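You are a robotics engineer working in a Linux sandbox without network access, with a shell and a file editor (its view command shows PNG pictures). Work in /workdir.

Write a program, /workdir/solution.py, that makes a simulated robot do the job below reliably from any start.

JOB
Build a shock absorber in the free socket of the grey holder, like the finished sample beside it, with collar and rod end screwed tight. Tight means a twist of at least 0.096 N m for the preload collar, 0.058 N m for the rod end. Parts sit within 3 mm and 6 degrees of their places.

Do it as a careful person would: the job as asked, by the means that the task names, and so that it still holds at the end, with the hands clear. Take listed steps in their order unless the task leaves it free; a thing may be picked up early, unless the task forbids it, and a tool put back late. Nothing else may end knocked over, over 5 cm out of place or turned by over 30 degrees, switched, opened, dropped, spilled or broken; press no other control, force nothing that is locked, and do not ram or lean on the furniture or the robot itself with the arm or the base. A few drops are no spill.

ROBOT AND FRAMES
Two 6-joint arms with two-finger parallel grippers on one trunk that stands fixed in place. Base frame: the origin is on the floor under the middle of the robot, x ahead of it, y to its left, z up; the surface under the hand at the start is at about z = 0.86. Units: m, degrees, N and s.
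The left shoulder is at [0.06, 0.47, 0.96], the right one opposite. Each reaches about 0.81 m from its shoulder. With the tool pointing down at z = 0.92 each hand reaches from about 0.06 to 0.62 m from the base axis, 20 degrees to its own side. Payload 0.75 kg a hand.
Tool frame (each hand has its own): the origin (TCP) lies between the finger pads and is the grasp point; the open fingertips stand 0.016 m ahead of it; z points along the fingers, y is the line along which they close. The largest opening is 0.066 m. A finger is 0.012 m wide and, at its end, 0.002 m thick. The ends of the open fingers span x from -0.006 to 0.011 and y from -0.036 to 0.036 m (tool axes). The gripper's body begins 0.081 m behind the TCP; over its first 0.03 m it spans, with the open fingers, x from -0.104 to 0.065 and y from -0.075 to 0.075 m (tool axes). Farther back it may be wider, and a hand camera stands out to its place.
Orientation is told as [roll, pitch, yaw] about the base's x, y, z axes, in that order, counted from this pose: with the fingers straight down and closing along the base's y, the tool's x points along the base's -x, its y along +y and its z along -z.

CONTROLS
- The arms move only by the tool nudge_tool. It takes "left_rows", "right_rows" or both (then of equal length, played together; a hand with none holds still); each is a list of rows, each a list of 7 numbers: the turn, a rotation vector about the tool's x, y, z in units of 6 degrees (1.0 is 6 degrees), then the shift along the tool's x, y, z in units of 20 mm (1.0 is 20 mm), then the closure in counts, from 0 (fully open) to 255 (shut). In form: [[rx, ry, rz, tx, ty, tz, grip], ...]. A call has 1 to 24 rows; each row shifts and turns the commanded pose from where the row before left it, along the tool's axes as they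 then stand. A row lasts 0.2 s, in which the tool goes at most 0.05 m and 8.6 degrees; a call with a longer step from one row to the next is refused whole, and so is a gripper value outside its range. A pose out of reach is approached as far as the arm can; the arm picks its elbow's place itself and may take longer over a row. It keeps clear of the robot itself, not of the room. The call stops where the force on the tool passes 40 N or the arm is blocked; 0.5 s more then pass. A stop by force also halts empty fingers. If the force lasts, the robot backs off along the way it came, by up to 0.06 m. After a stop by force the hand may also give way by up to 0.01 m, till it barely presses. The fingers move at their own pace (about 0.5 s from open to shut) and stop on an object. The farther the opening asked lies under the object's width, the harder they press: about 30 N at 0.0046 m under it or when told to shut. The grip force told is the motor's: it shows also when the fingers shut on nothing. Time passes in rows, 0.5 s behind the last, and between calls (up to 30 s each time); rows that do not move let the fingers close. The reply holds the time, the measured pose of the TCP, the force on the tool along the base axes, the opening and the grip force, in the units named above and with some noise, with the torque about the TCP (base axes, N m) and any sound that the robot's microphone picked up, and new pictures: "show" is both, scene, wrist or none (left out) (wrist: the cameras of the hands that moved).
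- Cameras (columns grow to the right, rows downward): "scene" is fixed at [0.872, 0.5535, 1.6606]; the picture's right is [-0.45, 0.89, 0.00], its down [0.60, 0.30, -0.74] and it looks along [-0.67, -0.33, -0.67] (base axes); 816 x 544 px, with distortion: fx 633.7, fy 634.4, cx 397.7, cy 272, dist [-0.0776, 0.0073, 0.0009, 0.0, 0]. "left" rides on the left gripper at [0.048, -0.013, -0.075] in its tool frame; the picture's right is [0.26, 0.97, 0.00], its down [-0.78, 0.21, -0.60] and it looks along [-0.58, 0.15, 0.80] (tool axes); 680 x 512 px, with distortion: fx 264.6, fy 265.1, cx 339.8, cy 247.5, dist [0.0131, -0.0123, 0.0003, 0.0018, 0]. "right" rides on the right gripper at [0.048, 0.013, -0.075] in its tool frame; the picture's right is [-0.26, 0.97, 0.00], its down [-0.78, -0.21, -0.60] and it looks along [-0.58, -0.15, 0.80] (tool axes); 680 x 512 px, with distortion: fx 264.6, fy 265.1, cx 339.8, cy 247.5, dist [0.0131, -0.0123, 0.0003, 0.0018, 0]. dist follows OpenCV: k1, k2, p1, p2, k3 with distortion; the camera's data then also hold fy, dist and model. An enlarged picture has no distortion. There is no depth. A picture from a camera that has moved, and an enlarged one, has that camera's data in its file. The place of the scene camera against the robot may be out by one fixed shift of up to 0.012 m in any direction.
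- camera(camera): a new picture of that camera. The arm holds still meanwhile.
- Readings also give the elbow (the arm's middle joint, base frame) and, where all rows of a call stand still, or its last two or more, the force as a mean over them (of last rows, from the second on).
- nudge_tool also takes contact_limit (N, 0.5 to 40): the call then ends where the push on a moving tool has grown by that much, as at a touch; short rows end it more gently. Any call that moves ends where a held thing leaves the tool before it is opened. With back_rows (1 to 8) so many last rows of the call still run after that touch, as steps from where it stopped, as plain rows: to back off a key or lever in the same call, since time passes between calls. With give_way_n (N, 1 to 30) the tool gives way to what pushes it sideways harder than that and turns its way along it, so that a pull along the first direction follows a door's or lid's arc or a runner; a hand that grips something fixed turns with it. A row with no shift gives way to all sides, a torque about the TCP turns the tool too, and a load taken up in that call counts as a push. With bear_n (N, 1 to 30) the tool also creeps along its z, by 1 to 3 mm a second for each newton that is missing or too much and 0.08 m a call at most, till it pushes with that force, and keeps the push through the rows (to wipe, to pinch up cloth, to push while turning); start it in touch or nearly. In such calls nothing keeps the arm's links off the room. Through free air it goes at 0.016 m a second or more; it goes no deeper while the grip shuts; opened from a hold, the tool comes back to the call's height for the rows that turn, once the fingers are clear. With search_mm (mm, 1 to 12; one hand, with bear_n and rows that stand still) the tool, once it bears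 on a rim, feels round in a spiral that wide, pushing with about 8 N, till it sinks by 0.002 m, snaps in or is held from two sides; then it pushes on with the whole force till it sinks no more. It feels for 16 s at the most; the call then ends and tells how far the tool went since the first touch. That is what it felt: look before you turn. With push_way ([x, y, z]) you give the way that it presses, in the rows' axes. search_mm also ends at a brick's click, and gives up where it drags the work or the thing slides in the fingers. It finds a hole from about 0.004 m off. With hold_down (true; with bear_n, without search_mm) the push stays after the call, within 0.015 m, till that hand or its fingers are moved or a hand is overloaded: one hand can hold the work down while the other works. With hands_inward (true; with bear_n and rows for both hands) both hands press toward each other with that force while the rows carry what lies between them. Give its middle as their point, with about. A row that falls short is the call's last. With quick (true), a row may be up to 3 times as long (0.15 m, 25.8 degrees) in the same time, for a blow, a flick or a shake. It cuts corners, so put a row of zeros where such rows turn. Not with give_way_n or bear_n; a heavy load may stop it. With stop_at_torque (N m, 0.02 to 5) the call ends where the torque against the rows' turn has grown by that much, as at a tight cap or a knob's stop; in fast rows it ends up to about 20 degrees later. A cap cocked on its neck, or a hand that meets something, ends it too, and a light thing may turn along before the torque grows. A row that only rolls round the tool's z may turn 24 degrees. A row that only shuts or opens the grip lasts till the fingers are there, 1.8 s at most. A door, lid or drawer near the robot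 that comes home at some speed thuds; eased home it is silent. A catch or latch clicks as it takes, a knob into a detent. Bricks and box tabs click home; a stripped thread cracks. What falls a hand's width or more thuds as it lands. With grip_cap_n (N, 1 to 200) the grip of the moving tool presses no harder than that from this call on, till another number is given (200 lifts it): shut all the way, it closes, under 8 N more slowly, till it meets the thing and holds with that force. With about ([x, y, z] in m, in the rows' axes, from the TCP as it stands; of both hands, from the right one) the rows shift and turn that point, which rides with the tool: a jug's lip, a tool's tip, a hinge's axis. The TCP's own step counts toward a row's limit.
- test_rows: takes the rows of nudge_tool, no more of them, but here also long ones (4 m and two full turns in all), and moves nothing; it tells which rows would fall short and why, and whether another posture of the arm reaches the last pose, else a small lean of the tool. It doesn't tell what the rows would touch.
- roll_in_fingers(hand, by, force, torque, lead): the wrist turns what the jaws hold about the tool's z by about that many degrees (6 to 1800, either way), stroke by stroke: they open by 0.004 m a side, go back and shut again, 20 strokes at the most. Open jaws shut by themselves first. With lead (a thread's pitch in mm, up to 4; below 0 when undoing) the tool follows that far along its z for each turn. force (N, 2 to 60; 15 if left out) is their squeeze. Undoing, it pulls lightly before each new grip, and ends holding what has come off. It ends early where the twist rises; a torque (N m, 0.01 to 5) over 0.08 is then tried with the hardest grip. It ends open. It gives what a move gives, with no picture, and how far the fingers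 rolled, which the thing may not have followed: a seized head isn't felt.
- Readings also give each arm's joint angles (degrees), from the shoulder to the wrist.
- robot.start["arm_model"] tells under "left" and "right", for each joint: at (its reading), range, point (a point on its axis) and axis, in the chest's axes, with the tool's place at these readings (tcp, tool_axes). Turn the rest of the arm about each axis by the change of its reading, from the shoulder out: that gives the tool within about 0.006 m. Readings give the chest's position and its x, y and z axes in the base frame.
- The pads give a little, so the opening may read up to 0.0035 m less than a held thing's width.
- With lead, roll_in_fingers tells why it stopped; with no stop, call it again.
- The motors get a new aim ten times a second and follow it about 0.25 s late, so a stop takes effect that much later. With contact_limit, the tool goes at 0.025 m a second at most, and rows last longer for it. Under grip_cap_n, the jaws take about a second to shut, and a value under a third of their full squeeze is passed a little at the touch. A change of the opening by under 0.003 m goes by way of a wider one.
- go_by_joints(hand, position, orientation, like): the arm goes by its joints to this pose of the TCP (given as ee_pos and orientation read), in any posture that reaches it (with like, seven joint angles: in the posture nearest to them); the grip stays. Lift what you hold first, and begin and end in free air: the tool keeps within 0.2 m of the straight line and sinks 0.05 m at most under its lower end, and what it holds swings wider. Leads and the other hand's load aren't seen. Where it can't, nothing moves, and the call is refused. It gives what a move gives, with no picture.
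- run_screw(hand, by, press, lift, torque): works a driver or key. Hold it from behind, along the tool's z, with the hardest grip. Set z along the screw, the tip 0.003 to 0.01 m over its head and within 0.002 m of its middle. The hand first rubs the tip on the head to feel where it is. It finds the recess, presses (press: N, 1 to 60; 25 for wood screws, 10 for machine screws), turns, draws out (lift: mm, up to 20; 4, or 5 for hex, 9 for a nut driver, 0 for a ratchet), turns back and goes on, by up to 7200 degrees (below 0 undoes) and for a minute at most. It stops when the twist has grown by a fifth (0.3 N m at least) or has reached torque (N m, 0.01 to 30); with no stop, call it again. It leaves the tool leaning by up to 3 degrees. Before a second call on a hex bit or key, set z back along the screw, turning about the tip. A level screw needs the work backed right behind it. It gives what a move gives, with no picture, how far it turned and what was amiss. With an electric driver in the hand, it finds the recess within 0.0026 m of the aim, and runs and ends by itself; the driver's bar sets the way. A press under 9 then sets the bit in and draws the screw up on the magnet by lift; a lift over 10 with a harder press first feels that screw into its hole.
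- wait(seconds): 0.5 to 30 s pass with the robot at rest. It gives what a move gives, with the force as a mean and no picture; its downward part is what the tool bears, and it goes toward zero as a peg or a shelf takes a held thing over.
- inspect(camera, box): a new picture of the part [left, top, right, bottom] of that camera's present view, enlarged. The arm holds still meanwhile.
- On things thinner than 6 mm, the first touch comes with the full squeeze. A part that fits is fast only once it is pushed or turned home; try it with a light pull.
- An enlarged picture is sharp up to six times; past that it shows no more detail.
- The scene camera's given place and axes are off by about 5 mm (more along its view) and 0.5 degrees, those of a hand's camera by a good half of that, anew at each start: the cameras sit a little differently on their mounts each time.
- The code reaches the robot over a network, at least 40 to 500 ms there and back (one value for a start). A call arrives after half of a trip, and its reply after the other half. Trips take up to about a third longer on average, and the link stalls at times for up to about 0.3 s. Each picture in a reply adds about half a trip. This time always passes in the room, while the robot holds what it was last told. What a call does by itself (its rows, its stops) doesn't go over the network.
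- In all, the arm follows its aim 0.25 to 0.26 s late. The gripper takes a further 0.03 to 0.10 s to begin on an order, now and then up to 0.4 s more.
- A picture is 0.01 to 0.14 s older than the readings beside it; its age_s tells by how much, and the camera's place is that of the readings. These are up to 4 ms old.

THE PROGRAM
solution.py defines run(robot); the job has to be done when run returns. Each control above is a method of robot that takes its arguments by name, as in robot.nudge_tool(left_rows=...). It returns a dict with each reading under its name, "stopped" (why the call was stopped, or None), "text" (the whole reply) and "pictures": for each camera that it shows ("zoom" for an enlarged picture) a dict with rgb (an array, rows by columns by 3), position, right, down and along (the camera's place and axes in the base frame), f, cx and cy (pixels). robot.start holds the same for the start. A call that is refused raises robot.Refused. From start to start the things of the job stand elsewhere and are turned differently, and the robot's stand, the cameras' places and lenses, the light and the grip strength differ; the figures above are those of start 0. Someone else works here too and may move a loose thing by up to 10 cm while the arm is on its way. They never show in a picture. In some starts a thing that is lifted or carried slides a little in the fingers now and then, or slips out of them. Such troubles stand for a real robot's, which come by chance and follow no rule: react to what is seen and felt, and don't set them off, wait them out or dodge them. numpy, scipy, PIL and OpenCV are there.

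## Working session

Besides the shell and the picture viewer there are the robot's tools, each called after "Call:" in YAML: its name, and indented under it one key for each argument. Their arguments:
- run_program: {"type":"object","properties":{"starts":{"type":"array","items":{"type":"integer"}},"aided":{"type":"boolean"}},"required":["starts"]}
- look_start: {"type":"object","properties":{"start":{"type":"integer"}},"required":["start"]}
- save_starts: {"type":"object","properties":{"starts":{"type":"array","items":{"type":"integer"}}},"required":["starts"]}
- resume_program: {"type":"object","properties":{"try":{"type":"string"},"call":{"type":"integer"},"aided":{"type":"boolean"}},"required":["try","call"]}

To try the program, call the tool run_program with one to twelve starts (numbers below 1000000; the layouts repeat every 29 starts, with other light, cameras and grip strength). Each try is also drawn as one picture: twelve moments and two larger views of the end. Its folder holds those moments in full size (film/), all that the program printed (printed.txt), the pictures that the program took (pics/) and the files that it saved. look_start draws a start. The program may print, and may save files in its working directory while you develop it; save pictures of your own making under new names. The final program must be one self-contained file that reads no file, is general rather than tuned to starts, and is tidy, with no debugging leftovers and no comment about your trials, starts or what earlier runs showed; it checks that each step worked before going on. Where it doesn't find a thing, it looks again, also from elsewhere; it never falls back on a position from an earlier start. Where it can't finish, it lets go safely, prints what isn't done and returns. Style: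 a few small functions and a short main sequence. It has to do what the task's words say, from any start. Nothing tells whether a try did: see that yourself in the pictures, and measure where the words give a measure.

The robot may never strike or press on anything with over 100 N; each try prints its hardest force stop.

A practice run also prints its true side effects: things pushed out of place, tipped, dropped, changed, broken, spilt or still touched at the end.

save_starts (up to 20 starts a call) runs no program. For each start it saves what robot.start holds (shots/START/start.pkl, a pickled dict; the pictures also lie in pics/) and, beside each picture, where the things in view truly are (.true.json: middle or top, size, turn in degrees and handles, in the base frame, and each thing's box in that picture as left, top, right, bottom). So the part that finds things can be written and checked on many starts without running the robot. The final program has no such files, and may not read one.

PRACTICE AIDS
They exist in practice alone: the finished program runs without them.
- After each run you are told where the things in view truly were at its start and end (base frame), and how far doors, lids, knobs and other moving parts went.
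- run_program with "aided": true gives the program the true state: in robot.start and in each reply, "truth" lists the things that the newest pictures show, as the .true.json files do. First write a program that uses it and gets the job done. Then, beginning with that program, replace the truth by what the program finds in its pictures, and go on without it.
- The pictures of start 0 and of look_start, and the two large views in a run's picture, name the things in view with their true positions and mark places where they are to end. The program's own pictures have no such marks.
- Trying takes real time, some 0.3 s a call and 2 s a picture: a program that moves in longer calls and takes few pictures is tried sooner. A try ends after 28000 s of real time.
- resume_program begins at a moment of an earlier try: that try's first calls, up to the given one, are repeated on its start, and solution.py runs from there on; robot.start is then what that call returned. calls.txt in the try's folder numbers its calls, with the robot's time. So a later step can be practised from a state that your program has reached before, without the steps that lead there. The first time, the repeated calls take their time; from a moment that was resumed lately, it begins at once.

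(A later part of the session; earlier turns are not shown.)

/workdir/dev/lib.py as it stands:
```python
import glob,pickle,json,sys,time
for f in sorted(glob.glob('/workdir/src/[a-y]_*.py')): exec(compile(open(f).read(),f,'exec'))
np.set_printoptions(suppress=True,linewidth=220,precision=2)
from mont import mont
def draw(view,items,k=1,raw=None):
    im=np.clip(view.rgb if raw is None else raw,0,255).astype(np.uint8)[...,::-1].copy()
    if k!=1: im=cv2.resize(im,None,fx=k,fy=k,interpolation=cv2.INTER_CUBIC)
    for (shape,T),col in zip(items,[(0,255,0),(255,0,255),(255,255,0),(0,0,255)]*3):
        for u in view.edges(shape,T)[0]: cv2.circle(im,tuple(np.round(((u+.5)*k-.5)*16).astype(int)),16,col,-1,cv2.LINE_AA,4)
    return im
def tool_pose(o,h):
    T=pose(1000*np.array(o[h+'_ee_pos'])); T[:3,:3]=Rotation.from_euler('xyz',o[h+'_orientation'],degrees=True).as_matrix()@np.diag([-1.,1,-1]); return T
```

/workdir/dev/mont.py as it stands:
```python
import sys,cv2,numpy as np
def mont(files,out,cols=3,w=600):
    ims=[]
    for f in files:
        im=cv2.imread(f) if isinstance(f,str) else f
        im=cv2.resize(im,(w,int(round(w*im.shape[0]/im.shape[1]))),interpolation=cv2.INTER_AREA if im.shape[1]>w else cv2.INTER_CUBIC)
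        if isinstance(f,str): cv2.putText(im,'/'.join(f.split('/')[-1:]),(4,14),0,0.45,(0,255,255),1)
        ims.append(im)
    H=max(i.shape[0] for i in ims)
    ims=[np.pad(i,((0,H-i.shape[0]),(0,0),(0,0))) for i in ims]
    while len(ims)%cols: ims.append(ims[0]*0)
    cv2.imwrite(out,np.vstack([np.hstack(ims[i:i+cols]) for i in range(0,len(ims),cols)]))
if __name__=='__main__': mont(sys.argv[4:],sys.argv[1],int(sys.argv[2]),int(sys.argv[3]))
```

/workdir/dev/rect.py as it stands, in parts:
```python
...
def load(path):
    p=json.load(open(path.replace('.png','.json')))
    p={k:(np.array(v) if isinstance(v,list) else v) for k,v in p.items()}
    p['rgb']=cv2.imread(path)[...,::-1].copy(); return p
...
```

Call:
run_program:
  starts: [3,9]
  aided: true

```text
start 3: the program ran to its end; ended at 199 s after 141 calls; force stops 0; side effects: none; picture: runs/012_start3/film.png
truly, at the start (base frame, m): shock body middle [0.375, 0.058, 0.925], turned -90.0 degrees; bump stop middle [0.282, 0.091, 0.866], turned 32.0 degrees; shock spring middle [0.341, -0.283, 0.892], turned 33.0 degrees; spring cup middle [0.313, -0.042, 0.867], turned -136.0 degrees; preload collar middle [0.334, -0.148, 0.865], turned 13.0 degrees; rod end middle [0.343, -0.199, 0.873], turned -94.0 degrees; finished shock absorber middle [0.425, -0.102, 0.936], turned -90.0 degrees; oil bottle cap middle [0.535, -0.182, 0.954], turned -112.0 degrees; oil bottle cap middle [0.518, -0.118, 0.954], turned -65.0 degrees; felt dauber middle [0.502, -0.303, 0.895], turned -90.0 degrees; shock oil bottle middle [0.535, -0.182, 0.909], turned -112.0 degrees; shock oil bottle middle [0.518, -0.118, 0.909], turned -65.0 degrees; tin of tyre dressing middle [0.52, -0.35, 0.864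], turned -90.0 degrees; block of solder cups middle [0.568, -0.242, 0.872], turned -76.0 degrees; pinion gear middle [0.497, -0.061, 0.865], turned -40.0 degrees; pinion gear middle [0.513, -0.022, 0.865], turned -90.0 degrees
truly, at the end (base frame, m): shock body middle [0.425, -0.03, 0.927], turned -90.0 degrees; bump stop middle [0.282, 0.089, 0.866], turned 36.0 degrees; shock spring middle [0.341, -0.281, 0.892], turned 34.0 degrees; spring cup middle [0.313, -0.042, 0.867], turned -137.0 degrees; preload collar middle [0.339, -0.151, 0.865], turned 13.0 degrees; rod end middle [0.344, -0.211, 0.873], turned -98.0 degrees; finished shock absorber middle [0.425, -0.102, 0.936], turned -90.0 degrees; pinion gear middle [0.497, -0.061, 0.865], turned -40.0 degrees; pinion gear middle [0.513, -0.022, 0.865], turned -90.0 degrees; oil bottle cap middle [0.518, -0.118, 0.954], turned -65.0 degrees; shock oil bottle middle [0.518, -0.118, 0.909], turned -65.0 degrees; pinion gear middle [0.536, -0.072, 0.865], turned 10.0 degrees; shock stand middle [0.53, 0.11, 0.877], turned -90.0 degrees; oil bottle cap middle [0.535, -0.182, 0.954], turned -112.0 degrees; spare battery middle [0.595, 0.05, 0.872], turned -97.0 degrees; shock oil bottle middle [0.535, -0.182, 0.909], turned -112.0 degrees
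truly, parts that move: left rear wheel turns from 0 (shut) to 360 (open) degrees: -0 at the start, -0 to -0 on the way, -0 at the end; right rear wheel turns from 0 (shut) to 360 (open) degrees: -0 at the start, -0 to -0 on the way, -0 at the end; spur gear turns from 0 (shut) to 360 (open) degrees: -0 at the start, -0 to -0 on the way, -0 at the end; motor spindle turns from 0 (shut) to 360 (open) degrees: 0.1 at the start, 0.1 to 0.1 on the way, 0.1 at the end; run-in motor switch slides from 0 (shut) to 8 (open) mm: 0 at the start, 0 to 0 on the way, 0 at the end; speed dial turns from 0 (shut) to 180 (open) degrees: 0 at the start, 0 to 0 on the way, 0 at the end
0]
  fit027 CUP score 0.59 off [ 1.47  0.25 -1.26 -0.21  0.48 -0.11] sd [0.28 0.09 0.12 0.32 0.32 2.8 ]
held [  11.6     0.67   19.78  -16.18 -144.36    6.19]
t=128.0 down corner [-112.2   -11.63    6.29] F [2.0, -3.7, -4.0] M [0.1, -0.01, -0.01] open 26.0 grip 8.7  left joints allow a turn about the tool's z of: [180.0, -160.0]
  fit028 CUP score 0.57 off [-0.91  1.03  1.44 -0.21 -0.18 -0.14] sd [0.13 0.17 0.16 0.2  0.2  2.69]
--- rod end right 30 30 50 0.31431102752685547
  fit029 ROD_END score 0.75 off [ 3.96  0.81 -0.28  0.02 -0.07  0.13] sd [0.68 0.35 0.74 0.28 0.29 2.95]
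  fit030 ROD_END score 0.64 off [-0.83 -0.44  0.38 -0.   -0.    0.25] sd [0.44 0.22 0.43 0.28 0.28 2.97]
t=155.3 gripped corner [ -71.05 -176.38    2.91] F [-2.9, -7.6, 17.9] M [-0.32, -0.04, -0.01] open 10.7 grip 13.1  right joints allow a turn about the tool's z of: [130.0, -210.0]
  fit031 ROD_END score 0.51 off [-1.17 -2.04  0.27 -0.52  3.4   0.3 ] sd [0.81 0.2  0.71 0.56 0.85 2.87]
held [  15.76   -1.2    15.42   38.36 -143.56  -10.74]
t=160.5 down corner [ -72.96 -177.32    3.21] F [-1.3, -1.9, 4.6] M [-0.06, 0.09, -0.08] open 10.5 grip 12.6  right joints allow a turn about the tool's z of: [130.0, -210.0]
  fit032 ROD_END score 0.48 off [-0.76 -0.18  0.02  0.03 -0.08  0.09] sd [0.42 0.12 0.53 0.26 0.28 3.  ]
--- shock body left 35 -55 -55
  fit033 BODY score 0.70 off [-0.07  1.3   0.44 -0.08 -0.1   0.72] sd [0.17 0.2  0.08 0.16 0.15 0.89]
  fit034 BODY score 0.65 off [-0.64  0.7   0.86 -0.2  -0.19 -0.9 ] sd [0.17 0.19 0.06 0.14 0.13 0.77]
t=178.5 gripped corner [-48.31  86.26  53.67] F [-1.3, 1.3, 0.0] M [0.1, 0.15, -0.01] open 18.5 grip 13.2  left joints allow a turn about the tool's z of: [170.0, -180.0]
  fit035 BODY score 0.73 off [ 0.97 -0.93  0.2  -0.46 -0.42  0.9 ] sd [0.13 0.14 0.05 0.12 0.11 0.78]
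  fit036 HOLDER score 0.78 off [ 0.17  1.43 -0.38  0.07  0.05 -0.02] sd [0.1  0.14 0.2  0.13 0.12 0.07]
  fit037 BODY score 0.79 off [-0.11 -0.75 -0.04 -0.03  0.11 -0.26] sd [0.14 0.14 0.05 0.12 0.11 0.88]
True [-0.19  0.57 26.24  0.46 -0.01 -0.47]
t=194.7 in corner [ 2.57 -3.65 55.4 ] F [0.3, -1.4, 5.0] M [0.26, 0.07, -0.03] open 18.5 grip 12.7  left joints allow a turn about the tool's z of: [170.0, -170.0]
[ 0.55 -0.82  1.26  0.07 -0.12 -0.08]
  fit038 HOLDER score 0.77 off [-0.15  0.47  0.01 -0.02 -0.16 -0.01] sd [0.08 0.1  0.13 0.12 0.07 0.07]
  fit039 BODY score 0.64 off [-0.58  0.67  0.11  0.58  0.56 -1.31] sd [0.21 0.23 0.13 0.22 0.2  1.27]
== saved body at call 141

start 9: the program ran to its end; ended at 206 s after 150 calls; force stops 0; side effects: none; picture: runs/012_start9/film.png
truly, at the start (base frame, m): shock body middle [0.375, 0.058, 0.925], turned -90.0 degrees; bump stop middle [0.349, -0.055, 0.866], turned -53.0 degrees; shock spring middle [0.453, 0.073, 0.892], turned 53.0 degrees; spring cup middle [0.404, 0.146, 0.867], turned 174.0 degrees; preload collar middle [0.308, -0.008, 0.865], turned -47.0 degrees; rod end middle [0.399, -0.165, 0.873], turned 160.0 degrees; finished shock absorber middle [0.425, -0.102, 0.936], turned -90.0 degrees; oil bottle cap middle [0.518, -0.118, 0.954], turned -65.0 degrees; oil bottle cap middle [0.535, -0.182, 0.954], turned -112.0 degrees; shock oil bottle middle [0.518, -0.118, 0.909], turned -65.0 degrees; pinion gear middle [0.497, -0.061, 0.865], turned -40.0 degrees; shock oil bottle middle [0.535, -0.182, 0.909], turned -112.0 degrees; pinion gear middle [0.513, -0.022, 0.865], turned -90.0 degrees; pinion gear middle [0.536, -0.072, 0.865], turned 10.0 degrees; shock stand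 middle [0.53, 0.11, 0.877], turned -90.0 degrees; shock absorber middle [0.518, 0.213, 0.867], turned 0.0 degrees
truly, at the end (base frame, m): shock body middle [0.425, -0.03, 0.927], turned -91.0 degrees; bump stop middle [0.352, -0.054, 0.866], turned -53.0 degrees; shock spring middle [0.455, 0.07, 0.892], turned 51.0 degrees; spring cup middle [0.41, 0.145, 0.867], turned 174.0 degrees; preload collar middle [0.312, -0.004, 0.865], turned -48.0 degrees; rod end middle [0.397, -0.162, 0.873], turned 162.0 degrees; finished shock absorber middle [0.425, -0.102, 0.936], turned -90.0 degrees; pinion gear middle [0.497, -0.061, 0.865], turned -40.0 degrees; pinion gear middle [0.513, -0.022, 0.865], turned -90.0 degrees; oil bottle cap middle [0.518, -0.118, 0.954], turned -65.0 degrees; shock oil bottle middle [0.518, -0.118, 0.909], turned -65.0 degrees; pinion gear middle [0.536, -0.072, 0.865], turned 10.0 degrees; shock stand middle [0.53, 0.11, 0.877], turned -90.0 degrees; oil bottle cap middle [0.535, -0.182, 0.954], turned -112.0 degrees; spare battery middle [0.595, 0.05, 0.872], turned -97.0 degrees; shock oil bottle middle [0.535, -0.182, 0.909], turned -112.0 degrees
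truly, parts that move: left rear wheel turns from 0 (shut) to 360 (open) degrees: -0 at the start, -0 to -0 on the way, -0 at the end; right rear wheel turns from 0 (shut) to 360 (open) degrees: -0 at the start, -0 to -0 on the way, -0 at the end; spur gear turns from 0 (shut) to 360 (open) degrees: -0 at the start, -0 to -0 on the way, -0 at the end
60.0, -180.0]
  fit027 CUP score 0.35 off [ 0.17  1.13  0.1   0.96 -0.85  0.08] sd [0.18 0.28 0.16 0.33 0.27 2.89]
held [  11.19    0.6    18.76   64.4  -134.18  -18.73]
t=134.5 down corner [-13.61 176.78   8.69] F [0.6, 0.3, 0.8] M [-0.05, -0.05, 0.01] open 26.3 grip 8.1  left joints allow a turn about the tool's z of: [160.0, -190.0]
  fit028 CUP score 0.57 off [-1.25 -0.85  2.7  -0.21 -0.2   0.1 ] sd [0.18 0.15 0.16 0.2  0.21 2.57]
--- rod end right 40 45 25 0.31715965270996094
  fit029 ROD_END score 0.72 off [-3.08  3.01  0.75  0.03  0.04 -0.07] sd [0.64 0.39 0.56 0.28 0.28 2.98]
  fit030 ROD_END score 0.48 off [ 0.32 -0.38  0.94 -0.01 -0.02  0.05] sd [0.46 0.27 0.31 0.27 0.28 3.  ]
t=160.8 gripped corner [ -19.92 -133.09    3.83] F [2.1, -0.2, 6.6] M [-0.04, -0.02, -0.02] open 12.2 grip 10.0  right joints allow a turn about the tool's z of: [210.0, -150.0]
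  fit031 ROD_END score 0.68 off [ 1.44  0.49  0.72  0.29  1.44 -0.35] sd [0.48 0.33 0.44 0.64 0.83 2.98]
held [ 12.84  -1.08  14.92 159.38 -36.43 -55.21]
t=166.3 down corner [ -23.3  -128.88    4.01] F [-0.5, -1.7, 7.4] M [-0.06, 0.13, 0.01] open 12.2 grip 10.1  right joints allow a turn about the tool's z of: [210.0, -150.0]
  fit032 ROD_END score 0.62 off [ 1.1   1.61  0.46  0.01 -0.04 -0.1 ] sd [0.45 0.39 0.46 0.27 0.28 2.96]
--- shock body left 35 -55 -55
  fit033 BODY score 0.67 off [-0.1   1.2   1.37  0.09 -0.1  -0.17] sd [0.19 0.22 0.1  0.17 0.15 0.89]
  fit034 BODY score 0.63 off [-0.35  0.17  0.36 -0.21 -0.15 -0.37] sd [0.16 0.19 0.06 0.14 0.12 0.73]
t=185.8 gripped corner [-47.9   86.16  54.49] F [1.2, -1.5, 0.6] M [-0.13, -0.07, 0.02] open 18.4 grip 13.6  left joints allow a turn about the tool's z of: [160.0, -180.0]
  fit035 BODY score 0.74 off [ 1.6  -1.13  0.13 -0.56 -0.72  1.64] sd [0.13 0.15 0.05 0.13 0.11 0.78]
  fit036 HOLDER score 0.76 off [ 0.38  0.58  0.49  0.05 -0.09 -0.05] sd [0.09 0.13 0.2  0.13 0.12 0.07]
  fit037 BODY score 0.70 off [ 0.54 -0.76  0.83 -0.07  0.03 -0.2 ] sd [0.16 0.17 0.05 0.13 0.12 0.91]
True [ 0.07 -0.16 25.99  0.25  0.29 -0.49]
t=200.8 in corner [ 1.7  -2.38 55.72] F [-0.6, 2.1, 3.4] M [0.14, 0.09, -0.06] open 18.4 grip 13.5  left joints allow a turn about the tool's z of: [170.0, -180.0]
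[ 0.51 -0.22  1.98 -0.11  0.26 -0.06]
  fit038 HOLDER score 0.74 off [ 0.13  0.43  0.2   0.02 -0.14  0.02] sd [0.09 0.11 0.13 0.11 0.07 0.07]
  fit039 BODY score 0.64 off [-0.79  0.94  0.55  0.65  0.55 -0.31] sd [0.22 0.27 0.11 0.25 0.21 1.36]
== saved body at call 150
```

```bash
cd /workdir; cut -c1-150 runs/012_start3/printed.txt | sed -n 1,62p; python3 dev/mont.py view/m.png 4 480 runs/012_start3/fit0{13,14,15,16,17,18,19,20,21,22,23,24,25,26,27,28,29,30,31,32}_0.jpg
```

```text
  fit001 shape8 score 0.65 off [-1.15  0.41 -0.47 -0.24 -0.01  0.17] sd [0.06 0.06 0.15 0.13 0.17 0.14]
  fit002 HOLDER score 0.78 off [ 8.53 -4.8   3.05 -0.25 -2.48  1.06] sd [0.13 0.07 0.16 0.08 0.09 0.08]
  fit003 HOLDER score 0.79 off [-1.68 -0.5  -2.2   0.12  0.84 -0.55] sd [0.16 0.14 0.15 0.1  0.1  0.09]
  fit004 HOLDER score 0.78 off [ 0.96 -0.55 -0.57 -0.2  -0.16  0.06] sd [0.15 0.04 0.12 0.04 0.11 0.1 ]
  fit005 HOLDER score 0.77 off [ 0.62 -0.58 -0.34 -0.25  0.63 -0.15] sd [0.29 0.05 0.2  0.14 0.33 0.17]
  fit006 HOLDER score 0.79 off [-0.39 -0.6  -0.28  0.16 -0.1  -0.22] sd [0.12 0.06 0.1  0.07 0.1  0.09]
  fit007 shape8 score 0.62 off [ 1.86 -0.62 -2.94  0.28  0.01 -0.15] sd [0.06 0.06 0.14 0.14 0.17 0.14]
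  fit008 HOLDER score 0.75 off [-7.72 -1.69 -7.28  0.65  2.13 -0.81] sd [0.14 0.04 0.19 0.05 0.09 0.08]
  fit009 HOLDER score 0.71 off [-0.39  0.26 -0.52 -0.17 -0.1   0.09] sd [0.15 0.12 0.21 0.05 0.08 0.08]
  fit010 HOLDER score 0.74 off [ 0.09 -0.27 -0.68  0.13  0.45 -0.09] sd [0.16 0.05 0.12 0.06 0.12 0.11]
  fit011 HOLDER score 0.78 off [ 0.47 -0.03 -0.29  0.35  0.22 -0.03] sd [0.15 0.07 0.13 0.09 0.12 0.1 ]
  fit012 HOLDER score 0.75 off [-0.1   0.34  0.15 -0.02  0.05  0.15] sd [0.12 0.04 0.12 0.05 0.11 0.09]
== saved cal at call 25
--- preload collar left 45 -45 5 0.3273587226867676
  fit013 COLLAR score 0.62 off [ 0.23 -0.67  0.78 -0.05  0.06  0.73] sd [0.16 0.12 0.11 0.19 0.18 2.02]
  fit014 COLLAR score 0.67 off [ 0.69 -0.07 -0.35 -0.06 -0.01  0.45] sd [0.11 0.09 0.06 0.14 0.13 1.88]
t=50.4 gripped corner [ -87.88 -118.05    1.76] F [-1.5, 5.2, 1.2] M [0.03, 0.05, 0.02] open 29.2 grip 10.1  left joints allow a turn about the tool's
  fit015 COLLAR score 0.72 off [ 0.26 -0.37  0.32 -0.13 -0.05  0.21] sd [0.13 0.1  0.06 0.13 0.12 1.94]
held [  12.09    0.45   14.63 -150.97  -41.25   62.35]
t=56.1 down corner [ -83.64 -121.47    3.42] F [0.8, -1.7, -3.4] M [-0.16, 0.03, -0.08] open 29.2 grip 9.3  left joints allow a turn about the tool's 
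  fit016 COLLAR score 0.65 off [-0.01 -0.28  0.55 -0.06 -0.13 -0.3 ] sd [0.14 0.12 0.09 0.15 0.15 1.78]
--- bump stop left 35 -60 -25 0.30841660499572754
  fit017 STOP score 0.62 off [ 0.63  0.42  1.33 -0.08  0.23  0.06] sd [0.23 0.04 0.19 0.2  0.21 2.99]
  fit018 STOP score 0.54 off [ 0.15 -0.71  0.14 -0.1   0.28  0.07] sd [0.21 0.03 0.11 0.17 0.19 2.95]
t=74.4 gripped corner [-142.72  120.78    4.17] F [-0.2, 1.3, 1.2] M [0.17, 0.05, 0.01] open 13.4 grip 8.4  left joints allow a turn about the tool's 
  fit019 STOP score 0.34 off [-1.03 -0.39 -0.78 -0.29 -1.83  0.32] sd [0.23 0.05 0.12 0.32 0.36 2.94]
held [ 11.57   0.43  18.59 170.1   -2.93 -55.75]
t=79.8 down corner [-142.46  118.87    5.65] F [1.2, -0.2, 2.3] M [0.16, 0.12, 0.01] open 13.4 grip 7.8  left joints allow a turn about the tool's z o
  fit020 STOP score 0.60 off [-0.5   0.09  1.27 -0.25 -0.25 -0.56] sd [0.13 0.16 0.15 0.19 0.2  2.86]
--- shock spring right 35 35 -5 0.3069889545440674
  fit021 SPRING score 0.41 off [-0.4  -2.4   0.53  0.38 -0.26 -0.  ] sd [0.1  0.21 0.22 0.15 0.11 3.  ]
  fit022 SPRING score 0.38 off [-0.05 -1.27  0.13  0.22 -0.04 -0.  ] sd [0.08 0.13 0.13 0.14 0.1  3.  ]
t=96.2 gripped corner [ -77.42 -248.46   44.39] F [0.5, -0.2, 2.7] M [-0.12, 0.18, 0.08] open 23.7 grip 6.1  right joints allow a turn about the tool'
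  fit023 SPRING score 0.35 off [-0.74 -0.25  0.29  0.91 -0.2  -0.  ] sd [0.1  0.14 0.15 0.2  0.13 3.  ]
held [  37.7    -0.45   49.13 -104.12 -108.64   34.8 ]
t=101.5 down corner [ -76.51 -246.4    43.78] F [-1.9, -1.1, 4.3] M [-0.1, 0.19, 0.02] open 23.9 grip 6.8  right joints allow a turn about the tool's 
  fit024 SPRING score 0.44 off [-0.09 -0.6  -0.17  0.08  0.29 -0.  ] sd [0.14 0.1  0.16 0.11 0.12 3.  ]
--- spring cup left 35 -60 -55 0.2832334041595459
  fit025 CUP score 0.57 off [-0.95  1.05  1.31 -0.01 -0.22 -0.24] sd [0.25 0.05 0.2  0.23 0.21 2.54]
  fit026 CUP score 0.48 off [-0.35  0.04 -0.01  0.03 -0.09  0.08] sd [0.18 0.04 0.11 0.2  0.24 2.17]
t=122.8 gripped corner [-112.61  -11.57    4.54] F [-1.4, 4.1, 1.5] M [-0.14, -0.09, -0.01] open 26.0 grip 8.9  left joints allow a turn about the too
  fit027 CUP score 0.59 off [ 1.47  0.25 -1.26 -0.21  0.48 -0.11] sd [0.28 0.09 0.12 0.32 0.32 2.8 ]
held [  11.6     0.67   19.78  -16.18 -144.36    6.19]
t=128.0 down corner [-112.2   -11.63    6.29] F [2.0, -3.7, -4.0] M [0.1, -0.01, -0.01] open 26.0 grip 8.7  left joints allow a turn about the tool's 
  fit028 CUP score 0.57 off [-0.91  1.03  1.44 -0.21 -0.18 -0.14] sd [0.13 0.17 0.16 0.2  0.2  2.69]
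--- rod end right 30 30 50 0.31431102752685547
  fit029 ROD_END score 0.75 off [ 3.96  0.81 -0.28  0.02 -0.07  0.13] sd [0.68 0.35 0.74 0.28 0.29 2.95]
  fit030 ROD_END score 0.64 off [-0.83 -0.44  0.38 -0.   -0.    0.25] sd [0.44 0.22 0.43 0.28 0.28 2.97]
t=155.3 gripped corner [ -71.05 -176.38    2.91] F [-2.9, -7.6, 17.9] M [-0.32, -0.04, -0.01] open 10.7 grip 13.1  right joints allow a turn about the
  fit031 ROD_END score 0.51 off [-1.17 -2.04  0.27 -0.52  3.4   0.3 ] sd [0.81 0.2  0.71 0.56 0.85 2.87]
held [  15.76   -1.2    15.42   38.36 -143.56  -10.74]
t=160.5 down corner [ -72.96 -177.32    3.21] F [-1.3, -1.9, 4.6] M [-0.06, 0.09, -0.08] open 10.5 grip 12.6  right joints allow a turn about the tool
  fit032 ROD_END score 0.48 off [-0.76 -0.18  0.02  0.03 -0.08  0.09] sd [0.42 0.12 0.53 0.26 0.28 3.  ]
--- shock body left 35 -55 -55
  fit033 BODY score 0.70 off [-0.07  1.3   0.44 -0.08 -0.1   0.72] sd [0.17 0.2  0.08 0.16 0.15 0.89]
  fit034 BODY score 0.65 off [-0.64  0.7   0.86 -0.2  -0.19 -0.9 ] sd [0.17 0.19 0.06 0.14 0.13 0.77]
t=178.5 gripped corner [-48.31  86.26  53.67] F [-1.3, 1.3, 0.0] M [0.1, 0.15, -0.01] open 18.5 grip 13.2  left joints allow a turn about the tool's z
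  fit035 BODY score 0.73 off [ 0.97 -0.93  0.2  -0.46 -0.42  0.9 ] sd [0.13 0.14 0.05 0.12 0.11 0.78]
  fit036 HOLDER score 0.78 off [ 0.17  1.43 -0.38  0.07  0.05 -0.02] sd [0.1  0.14 0.2  0.13 0.12 0.07]
  fit037 BODY score 0.79 off [-0.11 -0.75 -0.04 -0.03  0.11 -0.26] sd [0.14 0.14 0.05 0.12 0.11 0.88]
True [-0.19  0.57 26.24  0.46 -0.01 -0.47]
t=194.7 in corner [ 2.57 -3.65 55.4 ] F [0.3, -1.4, 5.0] M [0.26, 0.07, -0.03] open 18.5 grip 12.7  left joints allow a turn about the tool's z of: [1
```

View /workdir/view/m.png

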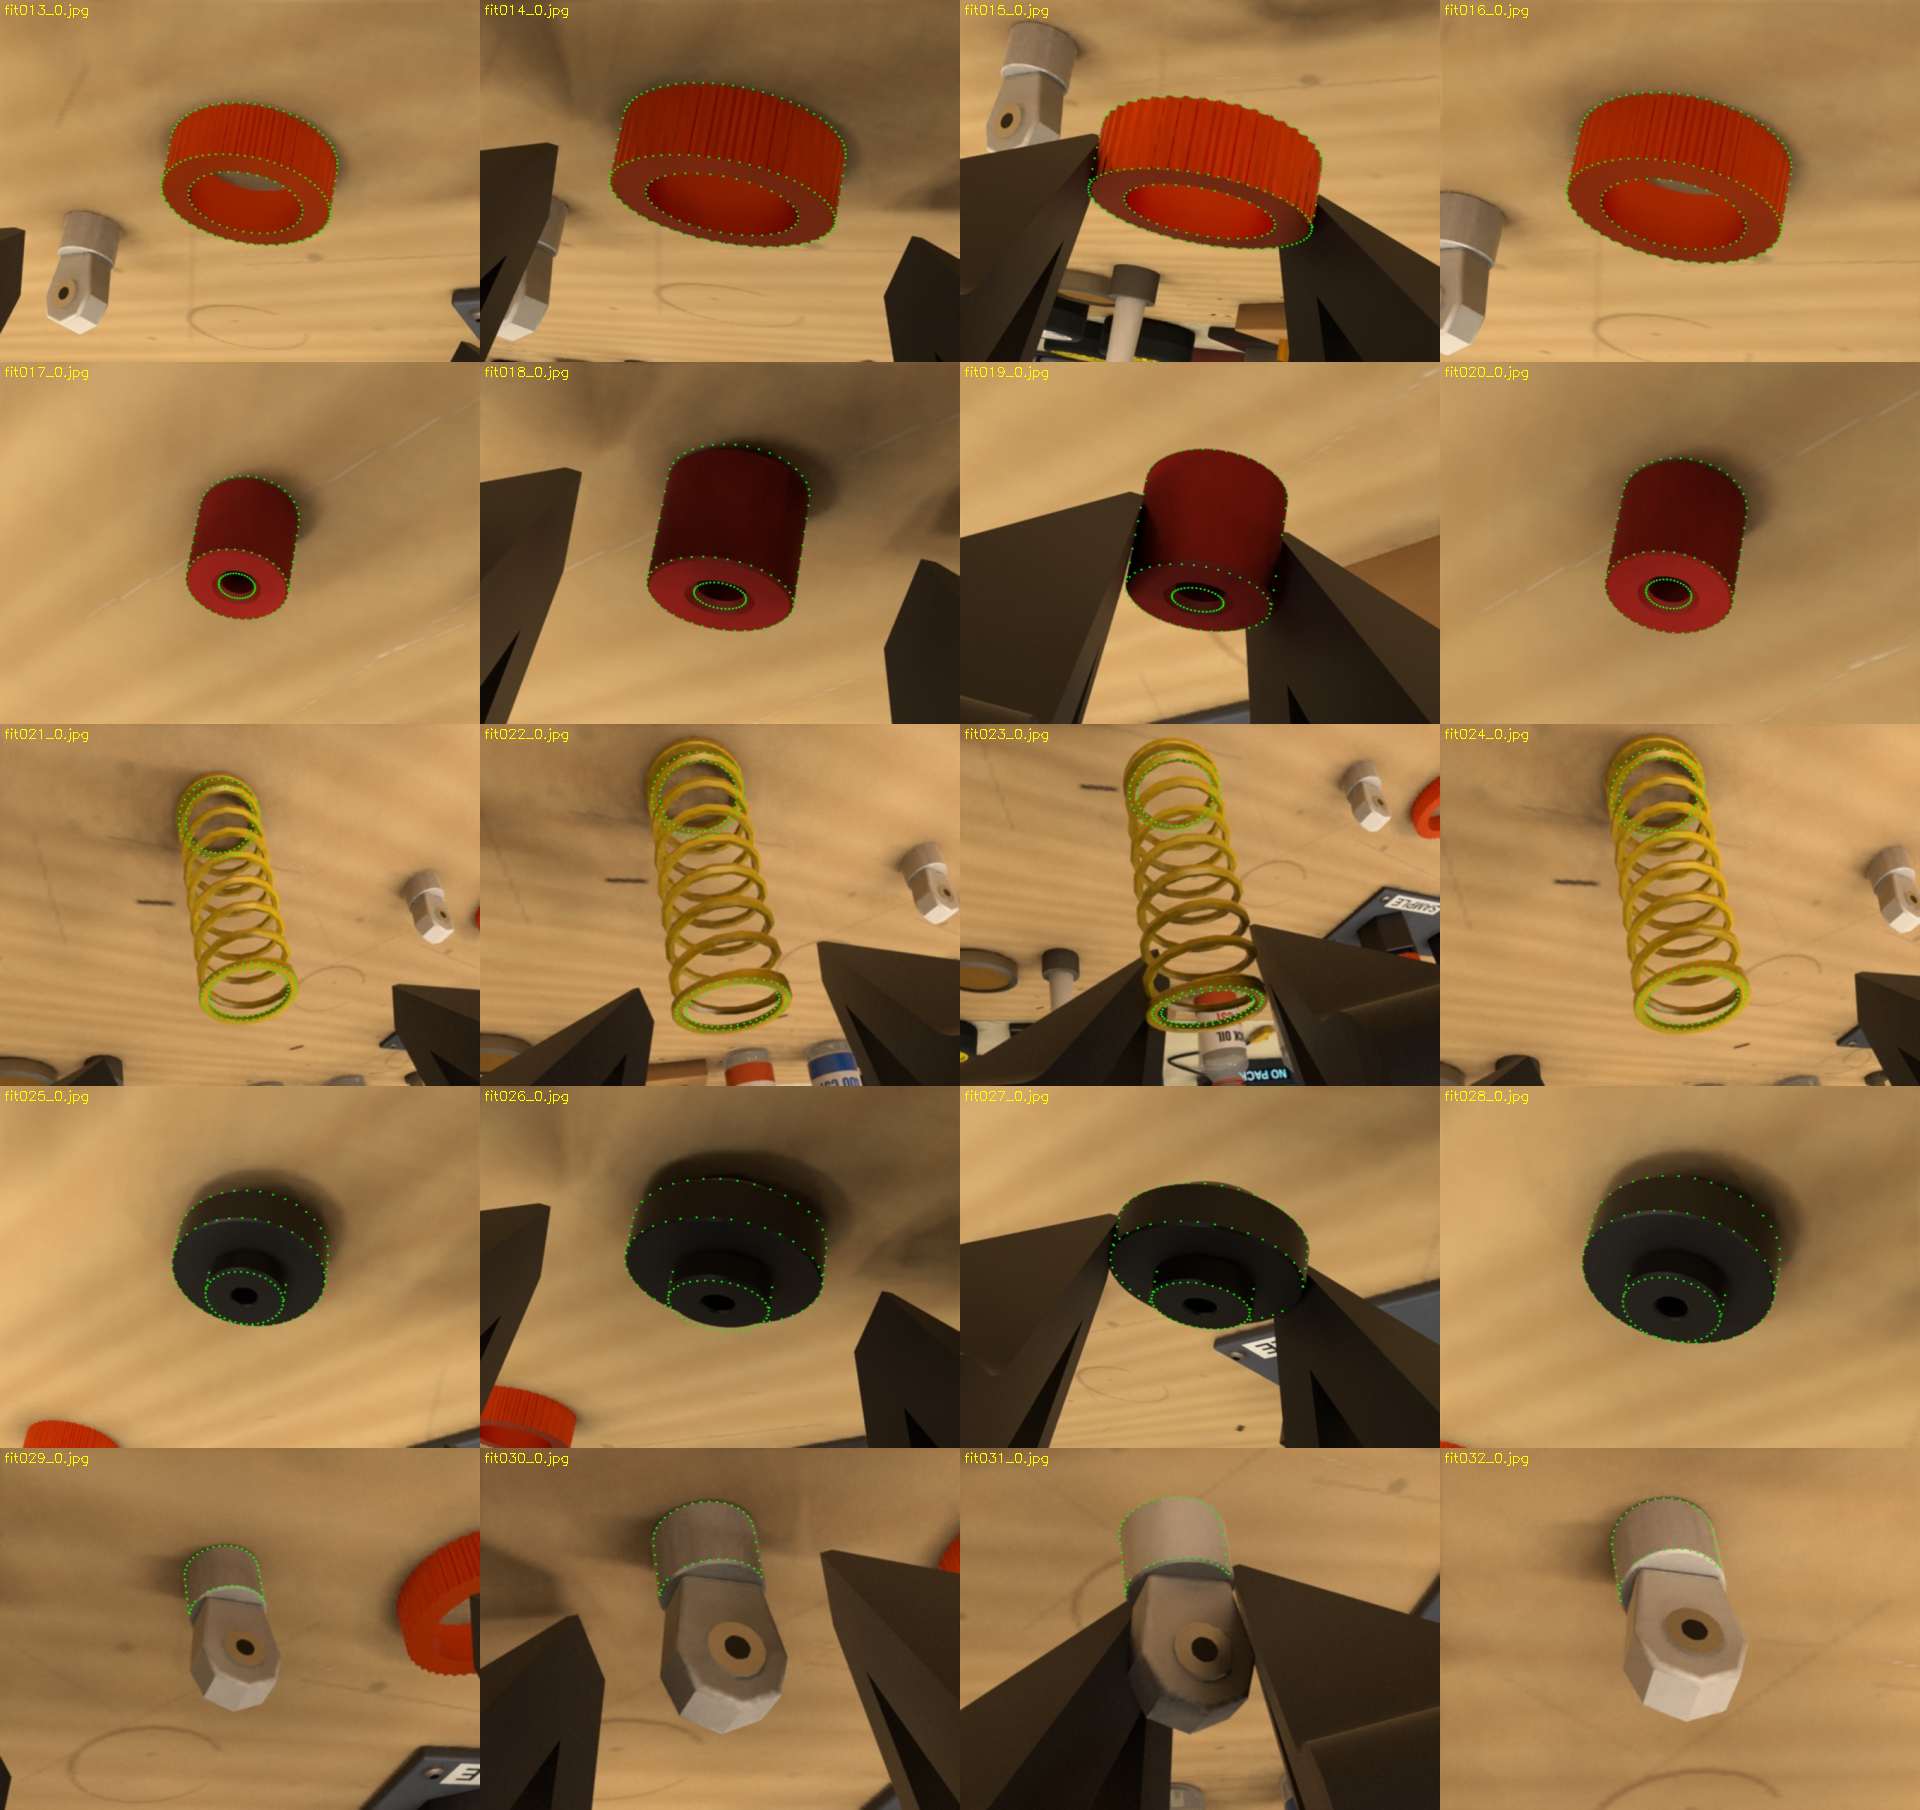

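```bash
cd /workdir; ls runs/012_start9/pics/*.png | tr '\n' ' ' | sed 's#runs/012_start9/pics/##g'; cat >> dev/lib.py <<'EOF'
def pic(png):
    j=json.load(open(png[:-4]+'.json')); j['rgb']=cv2.imread(png)[...,::-1].copy(); return j
def zooms(run): return sorted(glob.glob(f'/workdir/runs/{run}/pics/*_zoom.png'))
EOF
python3 - <<'EOF'
import sys; sys.path.insert(0,'dev')
from lib import *
a=zooms('012_start3'); b=zooms('012_start9'); print(len(a),len(b)); print({k:v for k,v in pic(a[0]).items() if k!='rgb'})
mont([a[23],a[25],b[23],a[33],a[36],b[32],b[33],b[34],b[36]],'view/m.png',3,640)
EOF
```

```text
000_left.png 000_right.png 000_scene.png 005_zoom.png 006_zoom.png 008_zoom.png 011_zoom.png 013_zoom.png 015_zoom.png 020_zoom.png 021_zoom.png 023_zoom.png 026_zoom.png 028_zoom.png 030_zoom.png 033_zoom.png 035_zoom.png 044_zoom.png 045_zoom.png 051_zoom.png 053_zoom.png 056_zoom.png 067_zoom.png 068_zoom.png 074_zoom.png 078_zoom.png 081_zoom.png 095_zoom.png 096_zoom.png 102_zoom.png 104_zoom.png 107_zoom.png 115_zoom.png 116_zoom.png 122_zoom.png 126_zoom.png 128_zoom.png 142_zoom.png 143_zoom.png 148_zoom.png 152_zoom.png 154_zoom.png 161_zoom.png 163_zoom.png 164_zoom.png 177_zoom.png 43 43
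{'position': [0.248, 0.0169, 1.1312], 'right': [0.1901, 0.9781, -0.0854], 'down': [0.5608, -0.0368, 0.8271], 'along': [0.8058, -0.2051, -0.5555], 'f': 591.2, 'cx': 366.3, 'cy': 286.8, 'age_s': 0.095}
```

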